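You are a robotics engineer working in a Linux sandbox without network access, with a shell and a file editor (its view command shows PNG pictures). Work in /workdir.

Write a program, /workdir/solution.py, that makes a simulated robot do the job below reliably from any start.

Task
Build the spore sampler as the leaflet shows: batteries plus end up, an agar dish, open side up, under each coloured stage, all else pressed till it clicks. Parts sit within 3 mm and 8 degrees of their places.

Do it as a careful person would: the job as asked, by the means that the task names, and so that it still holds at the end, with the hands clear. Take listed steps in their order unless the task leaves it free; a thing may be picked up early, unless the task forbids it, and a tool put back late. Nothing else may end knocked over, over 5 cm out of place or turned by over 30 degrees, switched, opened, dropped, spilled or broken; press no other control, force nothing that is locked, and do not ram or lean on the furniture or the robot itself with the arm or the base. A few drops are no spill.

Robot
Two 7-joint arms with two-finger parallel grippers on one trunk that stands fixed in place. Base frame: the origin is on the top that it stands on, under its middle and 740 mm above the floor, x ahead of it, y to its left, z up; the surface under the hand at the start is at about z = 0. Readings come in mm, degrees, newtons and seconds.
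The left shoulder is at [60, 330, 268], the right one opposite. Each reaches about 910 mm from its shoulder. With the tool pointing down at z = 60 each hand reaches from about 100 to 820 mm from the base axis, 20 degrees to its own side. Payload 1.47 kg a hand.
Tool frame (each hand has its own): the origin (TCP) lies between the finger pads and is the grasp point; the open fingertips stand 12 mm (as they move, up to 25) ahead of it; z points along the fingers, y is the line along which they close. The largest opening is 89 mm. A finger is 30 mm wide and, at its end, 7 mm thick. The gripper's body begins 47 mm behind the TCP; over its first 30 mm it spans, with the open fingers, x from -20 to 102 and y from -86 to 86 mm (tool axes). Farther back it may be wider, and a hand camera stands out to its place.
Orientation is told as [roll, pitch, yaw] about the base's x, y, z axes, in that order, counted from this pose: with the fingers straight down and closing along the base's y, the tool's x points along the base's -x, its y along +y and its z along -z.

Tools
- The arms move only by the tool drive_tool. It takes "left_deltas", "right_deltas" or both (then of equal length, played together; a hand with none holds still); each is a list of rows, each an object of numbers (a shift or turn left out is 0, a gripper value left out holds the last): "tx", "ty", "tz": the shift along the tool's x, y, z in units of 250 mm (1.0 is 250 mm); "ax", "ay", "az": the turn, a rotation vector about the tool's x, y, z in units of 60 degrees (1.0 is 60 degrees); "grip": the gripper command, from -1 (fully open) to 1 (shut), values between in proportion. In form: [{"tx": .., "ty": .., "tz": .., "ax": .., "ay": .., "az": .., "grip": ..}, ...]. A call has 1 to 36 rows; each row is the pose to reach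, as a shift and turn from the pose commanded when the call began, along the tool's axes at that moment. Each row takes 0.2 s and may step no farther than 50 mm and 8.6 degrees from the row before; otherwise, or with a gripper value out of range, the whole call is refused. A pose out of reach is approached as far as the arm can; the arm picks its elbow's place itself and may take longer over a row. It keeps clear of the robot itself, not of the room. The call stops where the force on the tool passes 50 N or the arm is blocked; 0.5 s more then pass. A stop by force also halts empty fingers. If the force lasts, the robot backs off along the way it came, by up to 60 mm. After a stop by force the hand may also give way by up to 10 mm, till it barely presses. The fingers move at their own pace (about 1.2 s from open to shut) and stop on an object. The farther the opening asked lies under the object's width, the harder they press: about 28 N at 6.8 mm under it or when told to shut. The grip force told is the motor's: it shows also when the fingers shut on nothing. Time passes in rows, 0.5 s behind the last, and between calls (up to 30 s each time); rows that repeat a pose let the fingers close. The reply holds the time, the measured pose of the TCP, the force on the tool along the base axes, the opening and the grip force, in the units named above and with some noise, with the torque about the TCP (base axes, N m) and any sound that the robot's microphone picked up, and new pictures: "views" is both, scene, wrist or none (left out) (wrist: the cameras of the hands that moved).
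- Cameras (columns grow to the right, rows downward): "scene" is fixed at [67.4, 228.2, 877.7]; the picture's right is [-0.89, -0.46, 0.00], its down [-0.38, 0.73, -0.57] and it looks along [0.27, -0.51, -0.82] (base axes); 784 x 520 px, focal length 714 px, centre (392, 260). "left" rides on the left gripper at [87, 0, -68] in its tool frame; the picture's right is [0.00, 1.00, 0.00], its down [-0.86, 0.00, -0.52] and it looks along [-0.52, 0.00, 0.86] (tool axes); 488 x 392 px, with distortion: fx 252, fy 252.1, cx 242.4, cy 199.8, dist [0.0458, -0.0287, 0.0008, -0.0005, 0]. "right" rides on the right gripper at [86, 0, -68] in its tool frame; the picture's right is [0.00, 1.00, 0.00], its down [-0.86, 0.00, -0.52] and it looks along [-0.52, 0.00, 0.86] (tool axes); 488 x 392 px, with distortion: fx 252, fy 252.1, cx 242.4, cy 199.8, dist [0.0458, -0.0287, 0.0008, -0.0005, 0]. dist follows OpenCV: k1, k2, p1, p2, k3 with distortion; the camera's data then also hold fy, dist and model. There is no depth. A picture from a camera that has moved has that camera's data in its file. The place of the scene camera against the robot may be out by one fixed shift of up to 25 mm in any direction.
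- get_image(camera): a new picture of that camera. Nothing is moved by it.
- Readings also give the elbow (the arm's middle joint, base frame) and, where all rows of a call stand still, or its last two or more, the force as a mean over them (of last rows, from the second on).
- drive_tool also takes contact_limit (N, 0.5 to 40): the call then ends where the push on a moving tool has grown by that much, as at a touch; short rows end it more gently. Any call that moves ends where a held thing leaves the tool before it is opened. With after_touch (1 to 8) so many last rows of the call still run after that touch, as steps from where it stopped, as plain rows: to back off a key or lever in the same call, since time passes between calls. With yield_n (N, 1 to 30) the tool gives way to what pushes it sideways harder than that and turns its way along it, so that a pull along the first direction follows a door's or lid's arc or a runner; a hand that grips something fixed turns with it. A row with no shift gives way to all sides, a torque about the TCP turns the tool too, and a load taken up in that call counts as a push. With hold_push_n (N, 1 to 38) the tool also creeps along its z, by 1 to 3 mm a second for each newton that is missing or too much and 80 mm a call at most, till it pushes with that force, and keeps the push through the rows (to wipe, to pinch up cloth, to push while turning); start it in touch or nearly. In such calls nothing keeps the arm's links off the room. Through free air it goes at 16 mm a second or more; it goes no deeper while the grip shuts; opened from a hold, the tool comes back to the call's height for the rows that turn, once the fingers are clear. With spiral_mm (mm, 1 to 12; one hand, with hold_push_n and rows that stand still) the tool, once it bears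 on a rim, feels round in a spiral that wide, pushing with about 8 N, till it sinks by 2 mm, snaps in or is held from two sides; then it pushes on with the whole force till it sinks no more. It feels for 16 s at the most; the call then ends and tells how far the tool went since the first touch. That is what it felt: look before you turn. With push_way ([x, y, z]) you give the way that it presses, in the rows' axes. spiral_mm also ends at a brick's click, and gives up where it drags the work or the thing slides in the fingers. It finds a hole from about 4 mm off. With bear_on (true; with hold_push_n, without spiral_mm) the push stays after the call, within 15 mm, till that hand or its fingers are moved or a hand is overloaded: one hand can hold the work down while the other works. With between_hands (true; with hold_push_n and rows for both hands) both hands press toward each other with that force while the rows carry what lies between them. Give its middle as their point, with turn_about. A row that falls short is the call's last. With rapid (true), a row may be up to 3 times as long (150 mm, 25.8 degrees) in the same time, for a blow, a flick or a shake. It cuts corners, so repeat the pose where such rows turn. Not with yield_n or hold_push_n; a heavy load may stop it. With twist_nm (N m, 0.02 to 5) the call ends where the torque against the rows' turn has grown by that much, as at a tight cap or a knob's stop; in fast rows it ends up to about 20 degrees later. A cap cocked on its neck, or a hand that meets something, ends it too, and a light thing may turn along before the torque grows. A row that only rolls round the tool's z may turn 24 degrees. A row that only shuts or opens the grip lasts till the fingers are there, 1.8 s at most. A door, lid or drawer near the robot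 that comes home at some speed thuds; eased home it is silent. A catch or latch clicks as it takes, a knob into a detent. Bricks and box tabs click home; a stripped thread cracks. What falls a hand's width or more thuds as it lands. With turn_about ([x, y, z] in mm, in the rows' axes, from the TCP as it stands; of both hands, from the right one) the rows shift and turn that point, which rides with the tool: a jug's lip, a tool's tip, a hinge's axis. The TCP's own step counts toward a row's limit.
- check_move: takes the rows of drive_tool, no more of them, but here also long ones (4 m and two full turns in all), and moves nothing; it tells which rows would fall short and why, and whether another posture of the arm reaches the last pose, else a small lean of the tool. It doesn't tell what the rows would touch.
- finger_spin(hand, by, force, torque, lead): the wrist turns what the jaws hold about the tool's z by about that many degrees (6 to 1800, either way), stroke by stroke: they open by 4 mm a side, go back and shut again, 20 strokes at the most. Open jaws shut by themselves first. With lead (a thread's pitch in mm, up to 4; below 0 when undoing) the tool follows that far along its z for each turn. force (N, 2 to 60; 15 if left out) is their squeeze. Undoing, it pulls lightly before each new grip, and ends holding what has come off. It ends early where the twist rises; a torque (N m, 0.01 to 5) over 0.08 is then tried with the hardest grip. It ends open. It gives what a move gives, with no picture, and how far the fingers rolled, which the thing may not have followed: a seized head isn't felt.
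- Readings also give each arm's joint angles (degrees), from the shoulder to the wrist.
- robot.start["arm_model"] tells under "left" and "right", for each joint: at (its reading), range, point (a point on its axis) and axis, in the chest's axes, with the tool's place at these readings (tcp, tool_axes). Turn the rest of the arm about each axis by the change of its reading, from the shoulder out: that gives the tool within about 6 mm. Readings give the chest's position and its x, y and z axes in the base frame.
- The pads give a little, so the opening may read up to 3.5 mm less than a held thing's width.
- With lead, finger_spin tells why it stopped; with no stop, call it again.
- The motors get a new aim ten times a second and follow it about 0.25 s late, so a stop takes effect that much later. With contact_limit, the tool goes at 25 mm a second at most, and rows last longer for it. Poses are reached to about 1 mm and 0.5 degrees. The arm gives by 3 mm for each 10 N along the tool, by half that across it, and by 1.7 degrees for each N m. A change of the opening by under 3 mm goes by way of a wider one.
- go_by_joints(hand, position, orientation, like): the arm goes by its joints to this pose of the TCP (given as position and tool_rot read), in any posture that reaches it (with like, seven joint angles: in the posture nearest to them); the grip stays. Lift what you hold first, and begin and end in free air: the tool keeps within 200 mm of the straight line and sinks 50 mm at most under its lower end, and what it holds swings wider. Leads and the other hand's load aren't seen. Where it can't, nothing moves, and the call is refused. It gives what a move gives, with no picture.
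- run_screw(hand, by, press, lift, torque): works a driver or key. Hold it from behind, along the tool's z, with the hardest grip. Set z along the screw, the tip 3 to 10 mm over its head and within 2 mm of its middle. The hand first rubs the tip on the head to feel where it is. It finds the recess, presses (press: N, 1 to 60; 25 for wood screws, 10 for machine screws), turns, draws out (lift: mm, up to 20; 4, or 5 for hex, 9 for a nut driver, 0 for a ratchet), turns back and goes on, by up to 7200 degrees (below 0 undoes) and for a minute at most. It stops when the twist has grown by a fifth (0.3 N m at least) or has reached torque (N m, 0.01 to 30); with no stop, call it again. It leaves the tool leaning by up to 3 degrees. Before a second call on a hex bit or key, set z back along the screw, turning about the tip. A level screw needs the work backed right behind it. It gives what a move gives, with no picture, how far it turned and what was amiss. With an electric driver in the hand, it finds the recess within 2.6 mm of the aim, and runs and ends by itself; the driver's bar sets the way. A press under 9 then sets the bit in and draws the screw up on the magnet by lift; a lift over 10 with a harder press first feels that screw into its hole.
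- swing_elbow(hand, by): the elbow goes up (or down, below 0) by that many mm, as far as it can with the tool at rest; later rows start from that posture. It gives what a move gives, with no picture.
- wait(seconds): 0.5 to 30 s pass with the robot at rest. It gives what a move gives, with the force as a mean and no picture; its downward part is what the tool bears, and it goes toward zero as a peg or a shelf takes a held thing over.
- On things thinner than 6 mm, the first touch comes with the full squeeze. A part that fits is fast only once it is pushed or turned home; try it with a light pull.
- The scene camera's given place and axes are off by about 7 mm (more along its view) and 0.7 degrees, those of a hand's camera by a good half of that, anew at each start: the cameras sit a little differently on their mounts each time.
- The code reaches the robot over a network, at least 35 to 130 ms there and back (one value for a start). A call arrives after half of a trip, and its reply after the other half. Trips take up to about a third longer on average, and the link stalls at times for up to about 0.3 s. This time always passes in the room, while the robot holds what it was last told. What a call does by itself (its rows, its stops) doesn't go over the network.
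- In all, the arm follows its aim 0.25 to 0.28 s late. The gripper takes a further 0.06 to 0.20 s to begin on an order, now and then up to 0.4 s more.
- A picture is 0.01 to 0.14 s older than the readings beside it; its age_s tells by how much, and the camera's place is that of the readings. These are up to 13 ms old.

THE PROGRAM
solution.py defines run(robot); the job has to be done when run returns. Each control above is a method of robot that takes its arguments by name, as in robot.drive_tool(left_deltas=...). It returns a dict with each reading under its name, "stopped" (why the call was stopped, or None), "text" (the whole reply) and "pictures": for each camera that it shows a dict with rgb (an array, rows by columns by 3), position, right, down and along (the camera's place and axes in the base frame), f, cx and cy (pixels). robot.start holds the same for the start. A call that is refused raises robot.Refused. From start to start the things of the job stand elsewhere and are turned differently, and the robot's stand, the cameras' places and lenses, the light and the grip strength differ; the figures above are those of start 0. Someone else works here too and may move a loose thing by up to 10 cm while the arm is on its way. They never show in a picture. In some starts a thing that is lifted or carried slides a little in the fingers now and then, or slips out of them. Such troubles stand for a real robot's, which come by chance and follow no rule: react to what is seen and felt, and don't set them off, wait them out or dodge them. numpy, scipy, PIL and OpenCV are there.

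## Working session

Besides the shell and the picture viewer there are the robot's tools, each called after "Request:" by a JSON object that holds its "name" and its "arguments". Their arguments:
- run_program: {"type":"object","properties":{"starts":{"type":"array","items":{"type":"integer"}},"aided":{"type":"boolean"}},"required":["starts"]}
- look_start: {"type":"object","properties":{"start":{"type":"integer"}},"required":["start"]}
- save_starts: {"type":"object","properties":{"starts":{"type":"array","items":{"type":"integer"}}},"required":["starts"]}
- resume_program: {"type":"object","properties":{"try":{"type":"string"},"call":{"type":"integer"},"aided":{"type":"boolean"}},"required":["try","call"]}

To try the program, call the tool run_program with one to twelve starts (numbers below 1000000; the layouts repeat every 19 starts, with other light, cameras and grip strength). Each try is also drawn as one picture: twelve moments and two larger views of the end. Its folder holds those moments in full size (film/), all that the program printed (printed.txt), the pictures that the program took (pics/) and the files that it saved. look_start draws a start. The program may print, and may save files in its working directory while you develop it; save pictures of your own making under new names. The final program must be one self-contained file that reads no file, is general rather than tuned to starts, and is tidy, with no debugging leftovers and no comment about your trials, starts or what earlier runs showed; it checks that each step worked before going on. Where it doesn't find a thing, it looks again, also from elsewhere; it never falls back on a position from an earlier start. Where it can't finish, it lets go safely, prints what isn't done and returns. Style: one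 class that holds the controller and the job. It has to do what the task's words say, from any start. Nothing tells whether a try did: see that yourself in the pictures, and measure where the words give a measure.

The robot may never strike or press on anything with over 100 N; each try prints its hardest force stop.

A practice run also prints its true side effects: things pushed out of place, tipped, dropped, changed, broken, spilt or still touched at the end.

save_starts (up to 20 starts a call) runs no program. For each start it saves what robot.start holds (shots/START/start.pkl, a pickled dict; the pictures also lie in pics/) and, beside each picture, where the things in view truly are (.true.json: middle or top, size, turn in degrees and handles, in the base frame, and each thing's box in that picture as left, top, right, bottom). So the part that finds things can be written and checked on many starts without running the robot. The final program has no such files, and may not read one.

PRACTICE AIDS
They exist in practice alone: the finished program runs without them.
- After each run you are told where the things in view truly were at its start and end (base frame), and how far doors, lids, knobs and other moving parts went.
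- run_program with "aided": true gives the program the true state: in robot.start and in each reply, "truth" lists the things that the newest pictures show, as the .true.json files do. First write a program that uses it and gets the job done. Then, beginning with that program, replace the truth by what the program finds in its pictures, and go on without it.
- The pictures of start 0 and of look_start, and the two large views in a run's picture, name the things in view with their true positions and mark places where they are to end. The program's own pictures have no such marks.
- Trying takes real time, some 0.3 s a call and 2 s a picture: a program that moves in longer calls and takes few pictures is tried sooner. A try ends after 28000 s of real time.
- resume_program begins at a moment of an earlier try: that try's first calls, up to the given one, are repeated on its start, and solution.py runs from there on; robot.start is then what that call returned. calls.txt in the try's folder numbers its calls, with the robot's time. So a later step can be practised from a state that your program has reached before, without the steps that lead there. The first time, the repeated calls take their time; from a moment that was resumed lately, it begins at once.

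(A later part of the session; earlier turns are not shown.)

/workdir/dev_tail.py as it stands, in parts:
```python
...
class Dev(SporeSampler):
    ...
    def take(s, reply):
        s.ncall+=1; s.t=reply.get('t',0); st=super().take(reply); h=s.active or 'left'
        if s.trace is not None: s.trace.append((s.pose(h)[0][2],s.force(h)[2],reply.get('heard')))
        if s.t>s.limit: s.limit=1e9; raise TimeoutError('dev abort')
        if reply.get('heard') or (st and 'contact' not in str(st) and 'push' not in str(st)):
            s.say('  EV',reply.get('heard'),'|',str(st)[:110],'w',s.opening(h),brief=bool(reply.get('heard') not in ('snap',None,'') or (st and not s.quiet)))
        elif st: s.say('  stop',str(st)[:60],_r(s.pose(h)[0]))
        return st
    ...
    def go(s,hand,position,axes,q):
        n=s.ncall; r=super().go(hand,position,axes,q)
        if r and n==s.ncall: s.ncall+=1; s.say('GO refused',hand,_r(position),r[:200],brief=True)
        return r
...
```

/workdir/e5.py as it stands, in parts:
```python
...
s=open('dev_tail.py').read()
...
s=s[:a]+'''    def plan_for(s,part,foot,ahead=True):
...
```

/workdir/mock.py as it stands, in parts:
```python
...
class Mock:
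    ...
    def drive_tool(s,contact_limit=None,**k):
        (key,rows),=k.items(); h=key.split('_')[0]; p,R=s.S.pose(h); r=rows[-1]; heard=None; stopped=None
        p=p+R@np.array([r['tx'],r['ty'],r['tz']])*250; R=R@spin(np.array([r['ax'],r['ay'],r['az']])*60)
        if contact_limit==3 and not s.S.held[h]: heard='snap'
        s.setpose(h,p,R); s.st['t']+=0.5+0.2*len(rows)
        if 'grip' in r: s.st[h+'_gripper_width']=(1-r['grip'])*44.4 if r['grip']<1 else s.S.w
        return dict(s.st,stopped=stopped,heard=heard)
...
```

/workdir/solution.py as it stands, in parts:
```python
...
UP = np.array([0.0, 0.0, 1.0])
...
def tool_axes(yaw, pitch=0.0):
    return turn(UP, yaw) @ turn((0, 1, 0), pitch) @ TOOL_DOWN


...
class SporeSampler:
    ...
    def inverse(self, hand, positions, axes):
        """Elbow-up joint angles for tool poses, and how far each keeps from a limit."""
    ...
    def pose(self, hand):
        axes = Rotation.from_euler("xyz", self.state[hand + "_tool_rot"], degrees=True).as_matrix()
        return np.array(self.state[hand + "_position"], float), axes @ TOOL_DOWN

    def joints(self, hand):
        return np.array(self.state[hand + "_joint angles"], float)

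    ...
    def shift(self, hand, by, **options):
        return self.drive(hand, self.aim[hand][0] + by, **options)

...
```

```bash
cd /workdir; cat src/40_plan.py src/50_look.py
```

```text
    # ------------------------------------------------------------------ planning
    def in_room(self, hand, pose=None):
        """The part in a hand, as it lies in the room with the tool at this pose."""
        position, axes = pose or self.pose(hand)
        part = self.held[hand]
        return changed(part, place=position + axes @ part.place, axes=axes @ part.axes)

    def body(self, hand, q, openings, load=None):
        """Balls that enclose the hand, its load, the wrist and the forearm, for rows of joint angles."""
        points, _, axes = self.forward(hand, q)
        balls = np.vstack([hand_balls(opening) for opening in openings])
        if load:
            hull = load.place + load.shape.hull[::max(1, len(load.shape.hull) // 40)] @ load.axes.T
            balls = np.vstack([balls, np.c_[hull, np.zeros(len(hull))]])
        arm = [np.linspace(points[:, 3], points[:, 5], 6, axis=1), points[:, 6:7]]
        centres = points[:, 7:] + balls[:, :3] @ axes.transpose(0, 2, 1)
        return np.hstack([centres, *arm]), np.r_[balls[:, 3], [50] * 7]

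    def arm_blocks(self, hand, q):
        """The room that the robot keeps free round its columns, and round this arm at these angles."""
        points, joints, _ = self.forward(hand, q)
        shoulder, elbow, inward = points[0, 0], points[0, 2], -SIDE[hand] * joints[0, 1]
        upper = np.linspace(shoulder, elbow, 4)[1:] + 75 * inward
        return np.vstack([
            *[block(*arm.shoulder[:2], 0, 0, 72, 0, 320) for arm in self.arms.values()],
            block(*(shoulder + 57 * inward)[:2], 21, 0, 55, 180, 346, heading(inward)),
            *[block(x, y, 0, 0, 62, z - 62, z + 62)
              for x, y, z in np.vstack([upper, self.body(hand, q, [0])[0][0, -11:]])]])

    def surroundings(self, without=None):
        """All that a hand must keep off; loose parts with a margin."""
        things = [thing for thing in [self.base, *self.parts]
                  if thing and not (without and thing.tag is without.tag)]
        return np.vstack([self.fixtures, *[
            grown(blocks_of(thing), 0 if thing.seated or thing is self.base else 2) for thing in things]])

    @staticmethod
    def room_for(centres, radii, blocks):
        """The gap between each ball and the nearest block, up to 40."""
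        flat = centres.reshape(-1, 3)
        low, high = flat.min(0), flat.max(0)
        size = np.hypot(blocks[:, 2], blocks[:, 3]) + blocks[:, 4] + blocks[:, 8] * blocks[:, 6] + 95
        near = (np.abs(blocks[:, :2] - (low + high)[:2] / 2) < (high - low)[:2] / 2 + size[:, None]).all(1)
        return np.minimum(gaps(centres, blocks[near]) - radii, 40)

    def ways(self, hand, hold, target, openings, least=0.5):
        """The tool poses at which a part held so lies as the target does, the best first."""
        turns = np.arange(0, 360, 15 if target.shape.radius else 180)
        axes = target.axes @ turn(UP, turns) @ hold.axes.T
        positions = target.place - axes @ hold.place
        balls = np.vstack([hand_balls(opening) for opening in openings])
        centres, radii = positions[:, None] + balls[:, :3] @ axes.transpose(0, 2, 1), balls[:, 3]
        room = self.room_for(centres, radii, self.surroundings(target)) - 3 * (radii > 10)
        floor = np.minimum(self.room_for(centres, radii, blocks_of(self.board)), centres[..., 2] - radii).min(1)
        cost = ((4 / (np.maximum(room, 0) + 2) ** 2).sum(1) + angle(axes[:, :, 2], -UP) / 10 + 2 * (floor < 1.2)
                + np.maximum(6 - self.room_for(centres, radii, self.cloths).min(1), 0) / 2)
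        good = (axes[:, 2, 2] < 0) & (room.min(1) > least) & (floor > least)
        if not good.any():
            return []
        positions, axes, cost = positions[good], axes[good], cost[good]
        q, limits = self.inverse(hand, np.vstack([positions, positions + HOVER * UP]), np.vstack([axes, axes]))
        centres, radii = self.body(hand, q, openings[-1:])
        arm = np.minimum(self.room_for(centres, radii, self.parked[OTHER[hand]]).min(1),
                         self.room_for(centres[:, -7:], radii[-7:], self.surroundings(target)).min(1) - 8)
        limits, arm = limits.reshape(2, -1).min(0), arm.reshape(2, -1).min(0)
        cost += (np.maximum(25 - limits, 0) / 5 + np.maximum(12 - arm, 0) ** 2 / 25
                 + np.abs(q[:len(axes), 6] - self.joints(hand)[6]) / 200)
        for other, position, frame in self.failures:
            alike = (other == hand) & (np.linalg.norm(positions - position, axis=1) < 15)
            cost += alike * (angle(axes[:, :, 2], frame[:, 2]) < 12) * 3
            limits[alike & (np.linalg.norm(turn_between(axes, frame), axis=1) < 25)] = 0
        return [Record(cost=cost[i], position=positions[i], axes=axes[i])
                for i in np.argsort(cost) if limits[i] > 1 and arm[i] > -3]

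    @staticmethod
    def holds(part):
        """The ways to have a part between the fingers, in the tool's axes."""
        shape = part.shape
        leans = [(0, 0), *[(sign * lean, aside) for lean, aside in LEANS for sign in (1, -1)]]
        for (rank, (width, low, high)), (lean, aside) in product(enumerate(shape.grips), leans):
            tool = tool_axes(0 if rank else 90, lean)
            sine, cosine = np.abs(tool[2, ::2])
            depth = 4 * sine ** 4
            lowest = low + (15 - aside) * sine + depth * cosine
            touch = np.array([-aside * np.sign(tool[2, 0]), 0, fingertip(width) - depth])
            for level in np.arange(lowest, high - 3.99, 2.5)[:2 if 3 < tilt(part) < 45 else 1]:
                cost = 4 * rank + abs(lean) / 10 + max(0, 8 + level - high) + level - lowest
                yield changed(part, place=touch - tool.T @ (level * UP), axes=tool.T, width=width, cost=cost)
                if tilt(part) > 100 and width > 1.9 * shape.radius:
                    axes = tool.T @ turn((1, 0, 0), 180)
                    yield changed(part, place=touch - axes @ ((high - level) * UP), axes=axes,
                                  width=width, cost=cost)
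        if shape.height > 3 * shape.radius > 0 and abs(tilt(part) - 90) < 30:
            for aside, axes in product((0, -9, 9), turn((1, 0, 0), np.array([-90, 90]))):
                place = (aside, 0, fingertip(shape.height) - 5) - axes[:, 2] * shape.height / 2
                yield changed(part, place=place, axes=axes, width=shape.height, cost=12 + abs(aside) / 5)

    def grips(self, part):
        """The ways that either hand can take the part where it lies, the best first."""
        grips = []
        for hold, hand in product(self.holds(part), HANDS):
            for spare in 12, 7:
                for way in self.ways(hand, hold, part, (hold.width, hold.width + spare))[:1]:
                    cost = hold.cost + way.cost + 2 * (hand != self.active) + 3 * (spare < 12)
                    grips.append(Record(cost=cost, hand=hand, hold=hold, opening=hold.width + spare, way=way))
                if grips and grips[-1].hold is hold and grips[-1].hand == hand:
                    break
        return sorted(grips, key=lambda grip: grip.cost)

    def plan_move(self, grips, targets):
        """The best of these grips with which the part can be put at one of the targets."""
        best = None
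        for grip in grips:
            width = grip.hold.width
            for target in targets if not best or grip.cost < best.cost else ():
                puts = self.ways(grip.hand, grip.hold, target, (width, width + RELEASE))
                if puts and (not best or grip.cost + puts[0].cost < best.cost):
                    best = changed(grip, cost=grip.cost + puts[0].cost, target=target)
                if puts:
                    break
        return best

    def is_free(self, hand, position, axes):
        """Whether the arm can stand at this pose, well clear of everything."""
        q, limits = self.inverse(hand, position, axes)
        centres, radii = self.body(hand, q, [self.opening(hand)], self.held[hand])
        blocks = np.vstack([self.surroundings(), self.parked[OTHER[hand]]])
        return (limits[0] > 2 and (centres[..., 2] - radii).min() > CRUISE - 8
                and self.room_for(centres, radii, blocks).min() > 20)

    def path_is_clear(self, hand, stops):
        """Whether the arm keeps clear while its joints go straight through these stops."""
        q = np.vstack([np.linspace(a, b, 2 + int((np.abs(b - a) / (2, 2, 3, 3, 6, 6, 12)).max()))
                       for a, b in zip(stops, stops[1:])])
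        centres, radii = self.body(hand, q, [self.opening(hand)], self.held[hand])
        other = self.arm_blocks(OTHER[hand], self.joints(OTHER[hand])[None])
        room = np.min([self.room_for(centres, radii, self.surroundings()), centres[..., 2] - radii - CRUISE + 15,
                       self.room_for(centres, radii, other) + 10], axis=(0, 2))
        return room.min() >= min(15, min(room[0], room[-1]) - 1) and room.min() > 5

    def exit_from(self, hand, pose, level, inward):
        """Stops that lead from a pose up to a level: straight up, or up and toward the shoulder."""
        point, axes = pose
        high = np.r_[point[:2], max(point[2], level)]
        if not inward:
            return [(high, axes)]
        out = (point - self.arms[hand].shoulder) * (1, 1, 0)
        return [(np.minimum(high, point + 30 * UP), axes), (high - out + 400 * unit(out), axes)]

    def travel(self, hand, position, axes):
        """Bring the tool to a pose in free air: up, across and down. Tells whether it got there."""
        tries = 0
        for leave, arrive, level in product((False, True), (False, True), range(100, 440, 40)):
            start = self.aim[hand]
            stops = (self.exit_from(hand, start, level, leave)
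                     + self.exit_from(hand, (position, axes), level, arrive)[::-1])
            q, limits = self.inverse(hand, *zip(*stops))
            lift = stops[0][0][2] > start[0][2]
            if not lift:
                q[0], limits[0] = self.joints(hand), 9
            if tries > 2 * (leave + arrive) or limits.min() < 0 or not self.path_is_clear(hand, q):
                continue
            stopped = (lift and self.drive(hand, stops[0][0])
                       or any(self.go(hand, *stop, angles) for stop, angles in zip(stops[1:], q[1:]))
                       or stops[-1][0][2] > position[2] and self.drive(hand, position))
            if not stopped or self.held[hand] and not self.in_fingers(hand):
                return not stopped
            tries += 1
        return False

    # ------------------------------------------------------------------ looking round
    def park(self, hand):
        return self.travel(hand, *park_pose(hand))

    def use(self, hand):
        """Make way for this hand: the other one goes to its own side."""
        if self.active != hand:
            self.park(OTHER[hand])
            self.active = hand

    def look(self, hand, point, stands):
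        """A list of one picture of the point, from the first stand (yaw, pitch, distance) in reach."""
        for yaw, pitch, distance in stands:
            axes = tool_axes(yaw, pitch)
            position = point - axes @ (CAMERA_PLACE + distance * CAMERA_AXIS)
            if self.is_free(hand, position, axes) and self.travel(hand, position, axes):
                return [self.snap(hand)]
        return []

    def look_round(self, hand, point, distance, count):
        """Pictures of a point from several sides."""
        self.use(hand)
        bearing = heading(point - self.arms[hand].shoulder)
        views = []
        for yaw, pitch in sorted(ROUND[:count], reverse=bool(self.joints(hand)[6] < 0)):
            views += self.look(hand, point, [(bearing + 180 + yaw, pitch + lean, distance + more)
                                             for more in (0, 60, 120) for lean in (0, 20, -15, 35)])
        return views

    def scan(self, hand, offset=0):
        """Pictures of this hand's side of the table, from above."""
        self.use(hand)
        ys = np.arange(500, -101, -200) if hand == "left" else np.arange(-700, -299, 200)
        stands = [(SIDE[hand] * yaw, CAMERA_PITCH, 350) for yaw in (0, -20, 20, 45)]
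        return [view for x, row in ((230, ys), (470, ys[::-1])) for y in row
                for view in self.look(hand, np.array([x - offset / 2, y + offset, 0]), stands)]

    def survey(self):
        """Find the base, calibrate the cameras on it, and map the table."""
        for hand in HANDS:
            self.drive(hand, np.r_[self.pose(hand)[0][:2], 360])
        views = []
        for offset in 0, 100, -60:
            views += self.scan("left", offset) + self.scan("right", offset)
            self.base = self.find_base(views)
            if self.base:
                break
        else:
            return False
        self.find_fixtures(views)
        for hand in HANDS[::-1]:
            views += self.look_round(hand, self.base.place + 46 * UP, 200, 6)
            own = [view for view in views if view.hand == hand]
            self.base = self.fit(self.base, own, [20, 20, 3, 0.1, 0.1, 10],
                                 (14, 10, 8, 6, 4, 3, 2, 1.5, 1.5), calibrate=True)
        for view in views:
            view.layers = {}
        self.find_fixtures(views)
        self.find_parts(views)
        return True

    def shown(self, thing, view):
        """How many points of a thing's edges the picture should show."""
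        return self.usable(view, thing, self.edges_seen(view, thing, self.screens(thing))[1]).sum()

    def gone(self, part, views):
        """Whether the pictures show the place of a part, and no such part there."""
        views = [view for view in self.best_views(views, middle(part), 2)
                 if np.linalg.norm(self.camera(view)[0] - part.place) < 420 and self.shown(part, view) > 30]
        shifts = patch(*[np.arange(-3, 3.1, 1.5)] * 2, 0)
        return bool(views) and max(self.likeness(part, [view], shifts)[0].max() for view in views) < 0.15

    def take_stock(self, views):
        """Strike off the parts that have left their places, and find the missing ones."""
        self.parts = [part for part in self.parts if part.seated or not self.gone(part, views)]
        known = len(self.parts)
        self.find_parts(views)
        return self.parts[known:]

    def seek(self, point):
        """Look round a point for the missing parts, and over the whole table if they aren't there."""
        point = np.r_[point[:2], 20]
        near = [hand for hand in HANDS if np.linalg.norm(point - self.arms[hand].shoulder) < 680]
        hand = self.active if self.active in near else HANDS[int(point[1] < 0)]
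        for part in self.take_stock(self.look_round(hand, point, 240, 4)):
            part.inspected = np.linalg.norm(part.place - point) < 80
        for offset in 0, 100:
            if self.missing():
                self.take_stock(self.scan(self.active, offset) + self.scan(OTHER[self.active], offset))

    def lose(self, part):
        self.forget(part)
        self.seek(middle(part))

    # ------------------------------------------------------------------ close looks
    def sight(self, thing, view, slack):
        """The thing where one picture shows it, not far from where it was."""
        return self.judged(self.fit(thing, [view], slack, (7, 5, 3, 2, 1.5)), [view])

    def confirm(self, part, view):
        """The part that the hand is over, unless it or a neighbour has been moved."""
        seen = self.sight(part, view, [4, 4, 0, 0, 0, 4])
        moved = [other for other in self.parts if not other.seated and other.tag is not part.tag
                 and np.linalg.norm(other.place - part.place) < 200 and self.gone(other, [view])]
        if seen.likeness < 0.25:
            self.phantoms.append(part)
            moved.append(part)
        if moved:
            for lost in moved:
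                self.forget(lost)
            self.seek(middle(moved[-1]))
            return None
        self.remember(seen)
        return seen if np.linalg.norm(seen.place - part.place) < 4 else None

    def sits(self, hand, part):
        """Whether the part is seen on its seat, from where the hand is or else from all round."""
        for again in False, True:
            views = self.look_round(hand, middle(part), 200, 3) if again else [self.snap(hand)]
            seen = self.judged(self.fit(part, views, [2, 2, 1.5, 3, 3, 3], (6, 4, 3, 2, 1.5)), views)
            if seen.likeness > 0.15 and np.linalg.norm(seen.place - part.place) < 3 and tilt(seen) < 7:
                return True
        return False

    def sight_held(self, hand, view):
        """Measure how the part lies in the fingers, where it may have slid or turned."""
        position, axes = self.pose(hand)
        part = self.in_room(hand)
        best = self.fit(part, [view], [1.5, 0.5, 0.03, 0.3, 0.3, 0.5], (4, 3, 2, 1.5), axes)
        shifts = patch(np.arange(-15, 15.1, 1.5), 0, np.arange(-6, 15.1, 1.5)) @ axes.T
        pads = position + axes[:, 2] * (fingertip(part.width) - 6)
        guesses = []
        for twist in turn(axes[:, 1], np.arange(-30, 31, 6)):
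            guess = changed(part, place=pads + twist @ (part.place - pads), axes=twist @ part.axes)
            evidence = self.likeness(guess, [view], shifts)[1]
            guesses.append((evidence.max(), changed(guess, place=guess.place + shifts[evidence.argmax()])))
        guesses = [part] + [guess for _, guess in sorted(guesses, key=lambda pair: -pair[0])[:4]]
        slid = max((self.fit(guess, [view], [3, 0.7, 3, 1.5, 6, 1.5], (6, 4, 3, 2, 1.5), axes)
                    for guess in guesses), key=lambda found: found.match)
        apart = np.linalg.norm(slid.place - best.place) / 2 + angle(slid.axes[:, 2], best.axes[:, 2]) / 6
        if apart > 1 and slid.match > 1.15 * best.match:
            best = slid
        self.held[hand] = changed(best, place=(best.place - position) @ axes, axes=axes.T @ best.axes)
        view.held = self.in_room(hand)

    def sight_seat(self, view, target):
        """Measure the base, and the stage under the target. Tells whether the base was there."""
        if self.shown(self.base, view) < 60:
            return True
        base = self.sight(self.base, view, [3, 3, 0.3, 0, 0, 2])
        if base.likeness < 0.35:
            views = self.look_round(view.hand, self.base.place + BASE.height * UP, 300, 3)
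            return not self.follow_base(views) and self.travel(view.hand, *view.tool)
        self.move_base(base)
        for stage in self.stack_under(target.place)[-1:]:
            self.remember(self.sight(stage, view, [0.5, 0.5, 0.2, 0, 0, 0]))
        return True

    def follow_base(self, views):
        """Find the base anew, near where it was. Tells whether it has been moved."""
        shifts = patch(*[np.arange(-120, 121, 3)] * 2, 0)
        guesses = []
        for twist in turn(UP, np.arange(-45, 46, 3)):
            guess = changed(self.base, axes=twist @ self.base.axes)
            evidence = self.likeness(guess, self.best_views(views, guess.place, 2), shifts)[1]
            guesses.append((evidence.max(), changed(guess, place=guess.place + shifts[evidence.argmax()])))
        base = max(guesses, key=lambda pair: pair[0])[1]
        base = self.judged(self.fit(base, views, [4, 4, 2, 0, 0, 3], (7, 5, 3, 2, 1.5)), views)
        moved = np.linalg.norm(base.place - self.base.place) + angle(base.axes[:, 0], self.base.axes[:, 0])
        if base.likeness > 0.35:
            self.move_base(base)
        return base.likeness > 0.35 and moved > 4

    def move_base(self, base):
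        """Take the base, and all that is built on it, to be at a new place."""
        twist = base.axes @ self.base.axes.T
        self.parts = [changed(part, place=base.place + twist @ (part.place - self.base.place),
                              axes=twist @ part.axes) if part.seated else part for part in self.parts]
        self.base = base

    def stack_under(self, place):
        """The stages, and the cone, that sit under a place; the topmost last."""
        return sorted((part for part in self.parts if part.seated and part.shape.tiers
                       and np.linalg.norm((part.place - place)[:2]) < 10), key=lambda part: part.place[2])

    def seat_for(self, part, foot):
        """The part as it is to sit; in the stack, that is on the stage under it."""
        place = self.base.place + self.base.axes @ foot
        for stage in self.stack_under(place)[-1:]:
            place[:2] = stage.place[:2]
        return changed(part, place=place, axes=self.base.axes, seated=True, hand=None)
```

```bash
cd /workdir; cat mkres.py x1.py exp3_tail.py ev.sh lg.sh rl.py sub.py; ls runs
```

```text
"""mkres.py RUN n tail.py : build a solution.py that starts from the state of picture n"""
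import pickle,sys,base64,zlib,glob
run,n,tail=sys.argv[1],int(sys.argv[2]),sys.argv[3]
D=pickle.load(open('runs/%s/meta.pkl'%run,'rb')); m=D['meta'][n]
def plain(x):
    import numpy as np
    if isinstance(x,np.ndarray): return ('nd',x.tolist())
    if isinstance(x,np.generic): return x.item()
    if isinstance(x,dict): return {k:plain(v) for k,v in x.items()}
    if isinstance(x,list): return [plain(v) for v in x]
    return x
st={k:m[k] for k in ('held','mount','parts','base','board','fixtures','cloths')}; st['hand']=m['view']['hand']; st['tool']=list(m['view']['tool']); st['arm_model']=D['start']['arm_model']
src=''.join(open(f).read() for f in sorted(glob.glob('src/*.py')))+open('dev_tail.py').read()
src+='\nSTATE=%r\n'%plain(st)+'''
def unplain(x):
    if isinstance(x,tuple) and x and x[0]=='nd': return np.array(x[1])
    if isinstance(x,dict): return {k:unplain(v) for k,v in x.items()}
    if isinstance(x,list): return [unplain(v) for v in x]
    return x
def restored(cls,robot):
    st=unplain(STATE); robot.start.setdefault('arm_model',st['arm_model']); s=cls(robot)
    byname={x.name:x for x in list(SHAPES.values())+[BASE,BOARD]}; un=lambda d: d and Record(**dict(d,shape=byname[d['shape']]))
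    s.mount=st['mount']; s.parts=[un(p) for p in st['parts']]; s.base=un(st['base']); s.board=un(st['board']); s.fixtures=st['fixtures']; s.cloths=st['cloths']
    s.active=h=st['hand']; p,R=st['tool']; t=un(st['held']); s.limit=1e9
    if t: s.held[h]=changed(t,place=(t.place-p)@R,axes=R.T@t.axes)
    return s
def run(robot):
    s=restored(Exp,robot)
    try: s.build()
    except BaseException: s.say(traceback.format_exc()[-900:],brief=True); print(s.brief[-1])
    open('log.txt','w').write('\\n'.join(s.lines)+'\\n')
    pickle.dump(dict(meta=s.meta,start={k:v for k,v in robot.start.items() if k!='pictures'}),open('meta.pkl','wb'))
'''+open(tail).read()
open('solution.py','w').write(src); compile(src,'s','exec'); print('call',m['call'])
class Exp(Dev):
    def take(s,reply):
        r=super().take(reply)
        if reply.get('heard'): print('   *',reply['heard'],'F',*_r(s.force(s.active)),'z %.1f'%(s.pose(s.active)[0][2]-s.home[2]))
        return r
    def L(s,tag):
        h=s.active; print(tag,*_r(s.pose(h)[0]-s.home),'F',*_r(s.force(h)))
    def build(s):
        h=s.active; s.quiet=True
        target=s.seat_for(s.in_room(h),(-5,0,156)); s.sight_held(h,s.snap(h))
        s.home=s.pose(h)[0]-(s.in_room(h).place-target.place); grip=s.home.copy(); axes=s.aim[h][1]
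        s.align(h,s.home+11*UP,axes); s.lower(h,target,2.5)
        s.set_opening(h,29); s.held[h]=None
        top=target.place+40*UP+fingertip(PINCH)*UP
        def poke(n,taps=0):
            s.home=top; s.rise(h,top[2]+14); s.drive(h,top+14*UP,axes,opening=PINCH,rest=3)
            s.align(h,top+6*UP,axes)
            for i in range(taps):
                s.shift(h,-7*UP,pace=7); s.L('tap'); s.shift(h,7*UP,pace=7)
            if n:
                s.shift(h,-4*UP,pace=2,contact_limit=3)
                for i in range(12):
                    if s.force(h)[2]<n: s.shift(h,-UP)
                s.L('poke%d'%n); s.rise(h,top[2]+7)
        def take():
            s.home=grip; s.drive(h,top+14*UP,axes,opening=32,rest=4); s.align(h,grip+1.0*UP,axes); s.set_opening(h,0); s.shift(h,0,rest=2); s.L('gripped')
        def pull(lim):
            z=s.aim[h][0].copy()
            for i in range(8):
                s.shift(h,0.6*UP,rest=2)
                if s.force(h)[2]<-lim: break
            s.L('pull%d'%i); ok=s.force(h)[2]<-lim; s.drive(h,z+(0 if ok else 1.5)*UP,rest=2); return ok
        def side(d,lim):
            z=s.aim[h][0].copy()
            for i in range(16):
                s.shift(h,0.3*np.array(d),rest=2)
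                if s.state.get('heard') or np.hypot(*s.force(h)[:2])>lim: break
                last=_r(s.force(h))
            s.L('side%d (before %s)'%(i,i and last)); s.drive(h,z,rest=2)
        def leave(): s.set_opening(h,32)
        def heal():
            for k in range(4):
                take()
                if pull(5): return
                leave(); poke(4)
            take()
        poke(4); heal(); side((1,0,0),9); leave(); poke(4); poke(0,2); poke(13); heal(); side((0,1,0),9); leave(); poke(0,2); poke(13); heal(); pull(30); leave()

class Exp(Dev):
    def put(s,hand,target,foot=None):
        target=s.bring(hand,target,foot); p0,a0=s.aim[hand]; s.quiet=True
        for i,off in enumerate([(0,0),(1.5,0),(0,1.5),(-1.5,0),(0,-1.5),(2,-2),(-2,2),(0,0)]):
            s.align(hand,p0+target.axes@np.r_[off,0],a0); s.unclicked=1
            r=s.lower(hand,target,2.5); rel=lambda: _r((s.in_room(hand).place-target.place)@target.axes)
            s.say('off',off,r,rel(),brief=True)
            if not r:
                t=s.t; st=s.shift(hand,0,rest=1,hold_push_n=(4,8)[i%2],spiral_mm=3)
                s.say('  spiral',(4,8)[i%2],'%.0fs'%(s.t-t),rel(),_r(s.force(hand)),s.state.get('heard'),str(st)[30:80],brief=True)
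                s.shift(hand,0,rest=2); s.say('    rest',rel(),_r(s.force(hand)),s.state.get('heard'))
            s.shift(hand,(11-s.height_over(hand,target))*UP,pace=2)
            if not s.in_fingers(hand): break
            s.sight_held(hand,s.snap(hand))
        raise TimeoutError('dev abort')
    def build(s):
        s.survey(); s.install(*STEPS[2])
def run(robot):
    s=Exp(robot)
    try: s.build()
    except BaseException: s.say(traceback.format_exc()[-600:] if 'dev abort' not in traceback.format_exc() else 'ABORT',brief=True)
    open('log.txt','w').write('\n'.join(s.lines)+'\n')
    pickle.dump(dict(meta=s.meta,start={k:v for k,v in robot.start.items() if k!='pictures'}),open('meta.pkl','wb'))
#!/bin/sh
# ev.sh run [from to]: notable events only
awk -v a=${2:-0} -v b=${3:-99999} '$1>=a && $1<=b' /workdir/runs/$1/log.txt | grep -E "seek \[|found|gone|False|None cpu|refused|EV|FAILED|ABORT|plan|follow" | grep -v "force on the tool changed\|EV snap | None\|GO refused" | sed 's/, / /g; s/  */ /g; s/ cpu [0-9.]*//; s/battery cover/cover/; s/\.[0-9] / /g; s/\.[0-9]\]/]/g; s/stopped.*held thing left.*w/LEFT TOOL w/' | cut -c1-125
#!/bin/sh
# lg.sh run from to
awk -v a=$2 -v b=$3 '$1>=a && $1<=b' /workdir/runs/$1/log.txt | grep -v 'EV None | stopped in row [0-9]* ([a-z]* hand): the force on the tool changed' | sed 's/ *| stopped in row [0-9]* ([a-z]* hand): the force on the tool changed.*//; s/, / /g; s/  */ /g' | cut -c1-160
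"""load a run's meta.pkl"""
from off import *
byname={s.name:s for s in list(SHAPES.values())+[BASE,BOARD]}
def undump(d): return d and Record(**dict(d,shape=byname[d['shape']]))
class Run:
    def __init__(s,name):
        D=pickle.load(open('/workdir/runs/%s/meta.pkl'%name,'rb')); s.meta=D['meta']; s.S=SporeSampler(FakeRobot(D['start'])); s.start=D['start']
    def view(s,n):
        m=s.meta[n]; return Record(**m['view'],rgb=cv2.imdecode(m['jpg'],1),layers={},held=undump(m['held']))
    def at(s,n):
        """state as it was when picture n was taken"""
        m=s.meta[n]; S=s.S; S.mount=m['mount']; S.parts=[undump(p) for p in m['parts']]; S.base=undump(m['base']); S.board=undump(m['board']); S.fixtures=m['fixtures']; S.cloths=m['cloths']
        v=s.view(n); h=v.hand; p,R=v.tool; S.state=dict(S.state); S.active=h
        S.state[h+'_position']=p; S.state[h+'_tool_rot']=Rotation.from_matrix(R@TOOL_DOWN).as_euler('xyz',degrees=True); S.state[h+'_gripper_width']=v.opening
        S.state[h+'_joint angles']=S.inverse(h,p,R)[0][0]; S.aim[h]=(p,R)
        S.held=dict.fromkeys(HANDS)
        if v.held: S.held[h]=changed(v.held,place=(v.held.place-p)@R,axes=R.T@v.held.axes)
        return S,v
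def gam(im,g=0.55): return (255*(im/255.)**g).astype(np.uint8)
def sub(f,a,b):
    f='/workdir/src/'+f; s=open(f).read(); assert s.count(a)==1,(f,s.count(a),a); open(f,'w').write(s.replace(a,b))
def method(f,name,text):
    """replace a whole method"""
    import re
    f='/workdir/src/'+f; s=open(f).read(); m=re.search(r'(    @staticmethod\n)?    def %s\(.*?(?=\n\n    (def |@|# -)|\n\n\n|\n\Z)'%name,s,re.S); assert m,name
    s=s[:m.start()]+text.strip('\n')+s[m.end():] if text else s[:m.start()]+s[m.end():].lstrip('\n')
    open(f,'w').write(s)
002_start2
003_start2
004_start2
005_start2
006_start2
007_start2
008_start0
008_start4
009_start20
009_start21
009_start22
009_start24
009_start25
009_start26
009_start27
009_start28
009_start29
009_start30
009_start31
009_start32
010_start33
010_start34
010_start35
010_start36
010_start37
011_start2
011_start3
011_start4
011_start6
012_start2
012_start3
012_start4
012_start6
013_start4
014_start38
014_start39
014_start40
014_start41
014_start42
014_start43
014_start44
014_start45
014_start46
014_start47
014_start48
014_start49
015_start4
016_start38
017_start38
017_start40
017_start47
018_start4
019_start45
020_start45
021_start45
```

```bash
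cd /workdir; grep -v "^truth\|^ *[a-z ]*: *\[" runs/021_start45/printed.txt | head -90 | cut -c1-110; for r in runs/014_start*; do echo $r; grep -h "home\|pop" $r/log.txt | grep pop | cut -c1-260 | sed 's/| stopped.*//' | grep home; done
```

```text
   * snap, snap F -0.6 -1.0 2.2 z 0.6
poke4 0.3 0.0 0.6 F -0.5 -0.7 5.0
gripped 1.2 -0.2 1.4 F 0.4 0.0 0.4
pull7 0.8 -0.7 4.4 F 1.1 0.4 -2.9
poke4 -0.5 0.5 0.5 F 0.4 -0.7 5.0
gripped 0.1 -0.2 1.2 F -1.2 0.1 0.3
pull7 0.7 0.7 4.8 F -0.5 0.9 -5.0
poke4 0.5 -0.1 0.7 F -1.2 0.4 4.0
gripped -0.2 -0.2 1.4 F -0.1 -0.7 0.1
pull7 -0.7 0.4 5.8 F -0.4 -0.8 -4.2
   * snap F -1.0 -0.6 0.3 z 2.4
   * pop F -1.0 0.5 5.7 z 0.5
poke4 0.8 -0.3 0.5 F -1.0 0.5 5.7
gripped 0.5 1.0 1.0 F -0.7 -0.3 0.8
pull7 -0.1 1.0 5.3 F 0.0 0.1 -3.5
poke4 -0.1 0.9 0.5 F -0.4 -1.2 4.9
gripped 0.4 -0.3 0.4 F -0.4 0.2 1.3
side15 (before [-0.2, -1.0, 0.7]) 4.7 -0.2 1.1 F -0.2 -1.0 0.7
poke4 -0.9 0.4 0.6 F -0.5 1.2 4.2
tap 0.7 0.3 0.6 F -0.5 -0.4 2.5
tap -0.4 -0.1 0.6 F 0.2 -0.1 2.8
   * pop, snap F -1.0 -0.8 7.4 z 0.4
   * pop F -0.8 -1.7 9.1 z 0.3
poke13 0.3 1.2 0.4 F -1.1 -1.1 14.0
   * snap F -0.1 0.6 -0.6 z 1.1
gripped 0.2 0.2 1.1 F -0.2 -0.2 0.8
pull7 0.1 -0.2 4.6 F 0.2 -0.8 -3.1
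   * pop F -0.6 -1.8 4.6 z 0.6
poke4 0.7 1.1 0.6 F -0.6 -1.8 4.6
   * snap F 0.0 -0.4 -0.5 z 6.7
gripped -1.1 0.0 0.3 F 1.0 1.1 -0.2
pull7 -0.8 -1.1 5.8 F -0.1 0.5 -3.2
   * pop F -0.3 -0.6 4.4 z 0.6
poke4 -0.1 1.2 0.6 F -0.3 -0.6 4.4
   * snap F -0.1 0.0 -0.5 z 5.5
gripped -0.1 0.1 1.2 F -0.5 -0.4 0.0
pull7 0.4 0.1 4.6 F -0.1 0.5 -3.3
poke4 1.0 -1.2 0.6 F -1.3 1.2 5.0
gripped -0.2 0.0 1.3 F 0.2 2.1 0.0
pull7 -0.2 1.2 4.7 F 0.2 -1.3 -3.8
poke4 0.5 1.0 0.7 F -1.7 -0.2 5.5
gripped 0.2 0.2 1.3 F -1.4 0.1 0.6
   * pop F -0.8 -0.6 -0.2 z 1.3
side2 (before [-0.3, -1.2, -0.2]) 0.7 1.7 1.3 F -0.8 -0.6 -0.2
   * snap F -0.6 -0.1 0.5 z 1.2
tap 0.7 0.1 0.4 F -0.5 0.1 2.8
   * pop F 0.7 -2.1 4.6 z 0.4
tap 1.4 1.1 0.4 F 0.7 -2.1 4.6
   * snap F 0.3 -1.2 0.4 z 4.7
   * pop F -1.3 -1.1 5.4 z 0.5
   * snap F -1.7 -0.1 9.7 z 0.5
   * pop F -0.8 -1.6 11.2 z 0.4
poke13 1.2 0.8 0.4 F -1.6 -1.4 13.9
   * snap F -0.2 -0.9 -0.2 z 6.3
gripped -0.2 -0.3 -0.2 F 0.2 0.8 0.2
pull7 -0.6 0.3 4.6 F -0.2 -0.2 -2.5
poke4 0.1 -0.5 0.6 F 0.1 -0.7 4.3
gripped 0.2 -0.2 1.0 F 0.4 0.3 0.0
pull7 0.7 -0.8 4.9 F -0.2 0.5 -2.8
poke4 -0.2 0.8 0.6 F -0.4 -0.5 4.0
gripped 0.2 0.1 1.5 F 0.3 0.8 1.5
pull7 0.2 -0.3 4.9 F 0.1 0.3 -3.4
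poke4 1.4 -0.4 0.7 F 0.7 -0.1 4.4
gripped -0.7 0.4 2.0 F 1.0 -0.1 0.2
pull7 0.3 -0.1 5.6 F 0.7 -0.2 -1.5
poke4 0.2 -1.2 0.6 F 0.1 -0.9 4.3
gripped -0.1 0.5 0.7 F 0.3 0.2 -0.5
pull7 0.7 0.0 5.1 F 0.0 -0.1 -3.9
runs/014_start38
753 984s   home inlet cone True calls 53 6.8/-1 6.8/0 2.9/0 2.2/1 1.8/3 1.0/2snap 1.0/4 0.9/6 0.7/8pop 0.7/9 0.7/12 8.1/0snap 6.9/0 6.9/-0 7.8/-0 7.6/-0 4.0/-0 3.1/-1 1.9/-0 0.9/-0 0.9/3 0.9/4 0.9/5pop 1.0/8snap 0.9/10 0.8/10pop 0.8/12 0.5/14pop 8.2/-0snap 7.0
runs/014_start39
552 777s   home yellow stage True calls 53 7.1/0 2.4/-0 1.6/0 1.4/1 0.3/2snap 0.3/4 0.2/5 0.2/7 0.2/8 -0.5/8pop, snap -0.6/9 7.3/-1pop 6.7/-0 7.7/-0 6.5/0 6.6/-0 1.8/-0 0.7/-0 0.8/1 0.4/1snap 0.4/3 0.3/4 0.2/8pop 0.1/7 0.2/8 0.1/10 -0.0/11 -0.1/14 8.0/0 7.1/1 
718 959s   home dust cap True calls 35 3.9/1 3.3/0 3.2/1 3.1/4 3.0/6 2.8/7pop 2.8/9snap 7.8/0 6.6/-0 6.7/1 7.5/0 7.5/0 3.2/1 3.2/1 3.1/3 3.0/4 2.8/8pop 2.8/9 2.7/9 1.9/9snap 1.7/11 1.5/13pop 1.5/14 7.7/0 7.7/0 7.4/0 6.4/0 6.5/-0 2.9/-1 2.2/1snap, snap, snap 8.
runs/014_start40
596 778s   home inlet cone True calls 51 6.8/0 6.6/0 3.5/-1 1.9/0 1.8/3 0.8/2snap, pop 0.8/4 0.7/6pop 0.7/6 0.6/7 0.6/10pop, snap 8.7/-1snap 7.6/0 6.7/0 6.7/-1 6.6/0 3.2/-0 2.9/0 0.7/0 0.7/1 0.7/3 0.6/6pop 0.7/7 0.6/8 0.5/10pop 0.6/12snap 0.5/14pop 8.3/0snap 6
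658 839s   home dust cap True calls 36 6.7/0 3.3/-0 3.0/2 2.9/2 2.8/6 2.7/6 2.6/8pop 2.6/9 7.7/-0snap 7.6/-0 6.7/0 6.8/-2 6.8/0 3.2/1 2.9/3 2.8/4 2.8/5 2.6/4pop 2.4/7 1.8/10pop, snap 1.8/8snap 1.4/11pop 1.5/15snap 7.7/0pop 6.1/-0 7.1/1 7.2/-1 7.1/-0 4.3/0 3.1/
runs/014_start41
runs/014_start42
runs/014_start43
runs/014_start44
runs/014_start45
603 819s   home dust cap True calls 54 7.2/-0 7.1/1 3.0/-0 2.9/1 2.8/4 2.7/4 2.6/7 2.6/8 2.5/10 1.6/9pop, pop, snap 1.6/10 7.7/0 7.7/0 6.6/-0 8.0/0 7.7/0 2.3/-0 1.8/0snap, snap 1.8/3 1.8/3 1.8/5 1.5/6pop, pop 1.7/7snap, snap 1.7/8 1.5/9pop, pop 1.3/10 1.4/12 1
runs/014_start46
450 669s   home yellow stage True calls 51 3.3/0 2.1/-1 1.6/0 0.6/2snap 0.5/5 0.5/5 0.5/8 0.5/8 0.4/12 7.0/-0 6.0/0 7.2/-1 8.0/1 8.0/0 4.1/-0 3.0/0 2.0/-1 0.9/0 0.7/1 0.6/2 0.6/6 0.5/7 0.5/10 0.4/11 0.3/13pop 0.3/18snap 8.0/0pop, pop 6.8/0 6.9/-0 8.0/-0 7.8/-0
runs/014_start47
runs/014_start48
501 671s   home red stage True calls 53 3.1/-0 2.3/0 1.9/1 1.8/2 0.6/3snap 0.5/4 0.5/6 0.5/7 0.5/9pop, snap 0.4/10 7.8/-1 7.2/1 7.3/0 2.8/-0 1.8/0 1.8/-0 0.9/2 0.9/5 0.9/4 0.8/5 0.7/7pop 0.6/8 0.5/9 0.6/10 0.4/11 0.4/12 0.3/14pop 7.5/-0snap 6.2/0 7.4/-0 7.3/1 
runs/014_start49
```

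```bash
cd /workdir; for r in 38 39 40 46 48; do echo == $r; grep -h "pop\|lower" runs/014_start$r/log.txt | grep -v home | grep -B1 -A1 pop | sed 's/| stopped in row \([0-9]*\).*changed/row \1 chg/; s/, / /g; s/  */ /g' | cut -c1-130 | head -9; done; grep -h "heard\|sound" runs/014_start46/calls.txt | head -3; head -c 600 runs/014_start46/calls.txt
```

```text
== 38
663 902s lower red stage True from [-0.1 0.2 11.0] to [0.1 -0.4 2.2] F [0.7 -0.3 0.0] un 1
699 940s EV pop | None w 20.0
699 940s lower inlet cone True from [0.1 1.2 11.1] to [0.8 0.4 3.0] F [-1.4 -0.6 1.9] un 2
713 952s EV pop | None w 4.7
727 964s EV pop | None w 5.4
730 966s EV pop | None w 5.4
732 967s EV pop | None w 5.3
744 977s EV pop | None w 5.3
746 979s EV pop | None w 5.3
== 39
471 700s lower agar dish True from [-0.1 0.3 11.3] to [-0.5 -0.1 0.7] F [-1.0 -0.4 -0.7] un 0
498 730s EV pop | None w 56.0
498 730s lower yellow stage True from [0.5 1.2 11.3] to [0.1 0.8 2.4] F [0.3 -1.4 -0.7] un 2
513 745s EV pop snap | None w 5.7
515 747s EV pop | None w 5.8
526 756s EV pop | None w 6.4
542 770s EV pop | None w 6.3
549 775s EV pop | None w 6.5
580 815s lower agar dish True from [0.4 -0.5 11.6] to [-0.9 -0.7 0.3] F [0.3 0.3 1.5] un 0
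== 40
138 236s lower battery cover False from [0.7 -0.1 10.5] to [0.7 0.3 4.6] F [3.2 0.1 0.1] un 0
139 238s EV pop | None w 42.6
155 255s lower battery cover False from [-0.8 -0.5 11.3] to [-1.2 -0.8 5.9] F [-0.3 -0.1 0.9] un 1
--
544 733s lower inlet cone True from [-0.6 -0.1 10.3] to [-0.5 -0.6 3.6] F [0.3 0.3 -0.7] un 1
555 744s EV snap pop | None w 3.8
557 746s EV pop | None w 3.8
560 748s EV pop snap | None w 3.8
571 757s EV pop | None w 4.9
== 46
317 492s lower green stage True from [-0.4 0.0 11.0] to [0.4 0.4 3.0] F [0.0 0.5 -0.3] un 1
371 584s EV pop row 8 chg by as much as was asked; the commanded pose now l w 37.9
374 589s lower agar dish True from [-0.3 0.0 11.2] to [0.3 -0.3 -0.1] F [0.0 0.4 -0.3] un 1
398 619s lower yellow stage True from [-0.2 0.1 11.0] to [0.3 0.5 3.0] F [0.8 0.0 -0.2] un 2
428 648s EV pop | None w 5.0
430 650s EV pop pop | None w 5.4
441 661s EV pop | None w 4.8
443 663s EV pop | None w 4.8
449 668s EV pop | None w 5.1
== 48
382 544s lower yellow stage True from [0.0 -0.2 11.0] to [-0.2 0.3 1.9] F [0.2 -0.2 -1.1] un 1
416 587s EV pop row 8 chg by as much as was asked; the commanded pose now l w 38.3
419 590s lower agar dish True from [-0.2 -0.2 11.1] to [-0.2 0.2 -0.0] F [-0.1 -1.1 -0.1] un 1
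447 626s lower red stage True from [0.6 -0.5 10.7] to [0.1 0.6 2.2] F [0.0 -1.2 -0.7] un 2
461 639s EV pop snap | None w 6.1
473 649s EV pop | None w 6.9
479 654s EV pop | None w 6.9
495 667s EV pop | None w 6.8
548 737s lower inlet cone True from [-0.4 -0.4 11.1] to [0.2 -0.4 2.5] F [0.1 0.6 -0.6] un 1
1 1.0 s drive_tool
2 1.9 s drive_tool
3 6.6 s go_by_joints
4 13.1 s go_by_joints
5 13.3 s get_image
6 20.5 s go_by_joints
7 20.6 s get_image
8 23.0 s go_by_joints
9 23.2 s get_image
10 24.7 s go_by_joints
11 24.9 s get_image
12 27.7 s go_by_joints
13 27.9 s get_image
14 29.6 s go_by_joints
15 29.8 s get_image
16 37.1 s go_by_joints
17 37.2 s get_image
18 39.4 s go_by_joints
19 39.5 s get_image
20 46.1 s go_by_joints
21 51.5 s go_by_joints
22 51.6 s get_image
23 53.8 s go_by_joints
24 54.0 s get_image
25 61.2 s go_by_joints
26 61.3 s get_image
27 68.8 s go_by_joints
28 68.9 s get_image
29 71.1 
```

```bash
cd /workdir; cat > x2.py <<'E'

class Exp(Dev):
    def build(s):
        h='left'; s.active=h
        s.go(h,np.array([400.,0,300]),tool_axes(180),s.inverse(h,np.array([400.,0,300]),tool_axes(180))[0][0])
        def L(): return '%.1f,%.1f,%.1f'%tuple(s.pose(h)[0]-s.aim[h][0])
        def seq(tag,n,f):
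            o=[]
            for i in range(n): f(); o.append(L())
            print(tag,' '.join(o))
        s.shift(h,-10*UP,pace=5)
        seq('rest',6,lambda: s.shift(h,0,rest=2))
        seq('wait',3,lambda: s.take(s.robot.wait(seconds=1)))
        seq('-1',14,lambda: s.shift(h,-UP))
        seq('-1rest',8,lambda: s.shift(h,-UP,rest=3))
        seq('-4/4rows',8,lambda: s.shift(h,-4*UP,pace=1))
        seq('-4cl',8,lambda: s.shift(h,-4*UP,pace=1,contact_limit=3))
        seq('+x.3',10,lambda: s.shift(h,np.array([.3,0,0])))
        seq('-.3',10,lambda: s.shift(h,-.3*UP))
        r=s.robot.drive_tool(left_deltas=[dict(tz=0.004)],contact_limit=3); print(r['text'][:700]); print(list(r))
def run(robot):
    Exp(robot).build()
E
cat src/*.py dev_tail.py x2.py > solution.py
```

```text
(no output)
```

Request:
{"name": "run_program", "arguments": {"starts": [4], "aided": true}}

```text
start 4: the program ran to its end; ended at 79 s after 70 calls; force stops 0; side effects: none; picture: runs/022_start4/film.png
truly, at the start (base frame, mm): sampler base middle [393.0, 20.0, 35.0], turned -90.0 degrees; agar dish middle [543.0, -246.0, 12.0], turned -145.0 degrees; agar dish middle [370.0, -273.0, 17.0], turned 179.0 degrees; agar dish middle [373.0, -118.0, 17.0], turned -4.0 degrees; agar dish middle [225.0, -41.0, 17.0], turned -163.0 degrees; agar dish middle [302.0, -18.0, 17.0], turned 169.0 degrees; sampler battery middle [217.0, -194.0, 34.0], turned -13.0 degrees; sampler battery middle [189.0, -322.0, 13.0], turned 179.0 degrees; purple jet stage middle [385.0, 193.0, 23.0], turned -135.0 degrees; blue jet stage middle [468.0, 305.0, 23.0], turned -90.0 degrees; green jet stage middle [483.0, 215.0, 23.0], turned -90.0 degrees; yellow jet stage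 middle [378.0, 305.0, 23.0], turned -90.0 degrees; red jet stage middle [143.0, 153.0, 14.0], turned 98.0 degrees; inlet cone middle [242.0, 84.0, 29.0], turned -14.0 degrees; dust cap middle [248.0, -103.0, 17.0], turned -92.0 degrees; flow meter middle [325.0, -246.0, 47.0], turned 57.0 degrees
truly, at the end (base frame, mm): sampler base middle [393.0, 20.0, 35.0], turned -90.0 degrees; agar dish middle [543.0, -246.0, 12.0], turned -145.0 degrees; agar dish middle [370.0, -273.0, 17.0], turned 179.0 degrees; agar dish middle [373.0, -118.0, 17.0], turned -4.0 degrees; agar dish middle [225.0, -41.0, 17.0], turned -163.0 degrees; agar dish middle [302.0, -18.0, 17.0], turned 169.0 degrees; sampler battery middle [217.0, -194.0, 34.0], turned -13.0 degrees; sampler battery middle [189.0, -322.0, 13.0], turned 179.0 degrees; purple jet stage middle [385.0, 193.0, 23.0], turned -135.0 degrees; blue jet stage middle [468.0, 305.0, 23.0], turned -90.0 degrees; green jet stage middle [483.0, 215.0, 23.0], turned -90.0 degrees; yellow jet stage middle [378.0, 305.0, 23.0], turned -90.0 degrees; red jet stage middle [143.0, 153.0, 14.0], turned 98.0 degrees; inlet cone middle [242.0, 84.0, 29.0], turned -14.0 degrees; dust cap middle [248.0, -103.0, 17.0], turned -92.0 degrees; flow meter middle [325.0, -246.0, 47.0], turned 57.0 degrees
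rest 0.1,-0.0,0.1 0.1,-0.0,0.1 0.1,-0.0,0.1 0.1,-0.0,0.1 0.1,-0.0,0.1 0.1,-0.0,0.1
wait 0.1,-0.0,0.1 0.1,-0.0,0.1 0.1,-0.0,0.1
-1 0.1,0.2,0.1 -1.1,0.1,-0.1 0.0,-0.1,-0.1 -0.1,0.1,0.1 0.2,-0.0,-0.2 -0.9,-0.8,-0.2 0.2,0.4,-0.3 0.0,-0.0,-0.2 0.0,-0.0,0.8 0.1,0.2,-0.5 0.1,0.3,-0.6 0.2,-0.0,-0.7 0.3,0.1,-1.0 0.1,0.1,-0.9
-1rest 0.0,0.1,0.0 0.2,-0.1,0.0 0.0,0.1,0.0 0.2,0.2,-0.2 0.0,0.1,-0.1 0.2,0.1,0.0 0.1,0.2,0.0 0.2,0.1,-0.1
-4/4rows 0.2,0.1,-1.0 -0.7,0.1,0.1 0.7,-0.2,0.1 0.6,-0.3,0.1 0.5,-0.5,0.0 -0.3,0.6,-0.7 0.3,0.4,-0.3 -0.3,0.6,-0.2
-4cl -0.6,-0.4,0.0 -0.1,-0.6,-0.4 0.1,0.5,0.4 -0.2,-0.6,0.2 0.0,-0.9,0.1 -0.4,-0.2,0.0 0.3,0.7,0.1 0.4,-0.2,0.9
+x.3 0.0,0.0,-0.1 0.9,-0.1,-0.2 0.5,-0.2,-0.2 0.2,-0.2,-0.2 -0.1,-0.2,-0.2 -0.4,-0.2,-0.2 0.3,-0.3,0.9 0.1,1.0,0.5 0.9,0.5,0.7 0.6,0.6,0.5
-.3 0.5,0.6,-0.2 0.6,0.6,0.2 0.2,-0.2,-0.6 0.3,-0.1,-0.2 0.3,-0.1,0.1 0.3,0.7,-1.0 0.5,-0.4,-0.3 0.5,-0.3,-0.1 0.5,-0.3,0.2 0.5,-0.3,0.5
t: 79.0
left_position: [403.4, -0.2, 200.4]
left_tool_rot: [-0.1, 0.0, 179.8]
left_wrist_force: [-0.3, -0.2, -0.7]
left_torque: [0.0, 0.0, 0.01]
left_gripper_width: 88.8
left_gripper_force: 0.1
left_joint angles: [44.5, 2.9, -0.7, 118.2, 0.0, 58.9, 43.7]
left_elbow: [107.1, 282.4, 558.5]
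right_position: [369.4, -130.1, 333.3]
right_tool_rot: [0.0, 0.0, 0.0]
right_wrist_force: [0.1, 0.4, -0.2]
right_torque: [0.02, 0.01, 0.0]
right_gripper_width: 88.9
right_gripper_force: 0.1
right_joint angles: [61.4, -23.6, -22.9, 120.7, -9.1, 81.4, -138.3]
right_elbow: [40.4, -405.9, 554.1]
left joints allow a turn about the tool's z of: [220.0, -130.0]
chest position: [0.1, -0.1, 268.1]
chest axes: [[1.0, 
['stopped', 'text', 't', 'left_position', 'left_tool_rot', 'left_wrist_force', 'left_torque', 'left_gripper_width', 'left_gripper_force', 'left_joint angles', 'left_elbow', 'right_position', 'right_tool_rot', 'right_wrist_force', 'right_torque', 'right_gripper_width', 'right_gripper_force', 'right_joint angles', 'right_elbow', "left joints allow a turn about the tool's z of", 'chest position', 'chest axes', 'truth', 'pictures']
```

```bash
cd /workdir; cat > x2.py <<'E'

class Exp(Dev):
    def build(s):
        h='left'; s.active=h
        s.go(h,np.array([400.,0,400]),tool_axes(180),s.inverse(h,np.array([400.,0,400]),tool_axes(180))[0][0])
        def seq(tag,n,f,q=False):
            o=[];Q=[]
            for i in range(n): f(); o.append(s.pose(h)[0]-s.aim[h][0]); Q.append(s.joints(h))
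            o=np.array(o); print(tag,'lat',*np.rint(10*np.hypot(*o.T[:2])).astype(int),'z',*np.rint(10*o[:,2]).astype(int))
            if q: print(' dq',*[''.join('%+d'%v if v else '.' for v in np.rint(10*d)) for d in np.diff(Q,axis=0)])
        def go(d):
            p,a=s.aim[h]; s.go(h,p+d,a,s.joints(h)+s.inverse(h,p+d,a)[0][0]-s.inverse(h,p,a)[0][0])
        s.shift(h,-10*UP,pace=5)
        for r in 0,1,2,3,6: seq('-1 rest%d'%r,12,lambda: s.shift(h,-UP,rest=r),r in(0,3))
        for r in 0,3: seq('-7 rest%d'%r,8,lambda: s.shift(h,-7*UP,rest=r))
        seq('x.3 rest3',12,lambda: s.shift(h,np.array([.3,0,0]),rest=3),True)
        seq('y.3 rest3',12,lambda: s.shift(h,np.array([0,.3,0]),rest=3),True)
        seq('go-1',12,lambda: go(-UP),True)
        seq('go-7',8,lambda: go(-7*UP))
def run(robot):
    Exp(robot).build()
E
cat src/*.py dev_tail.py x2.py > solution.py
```

```text
(no output)
```

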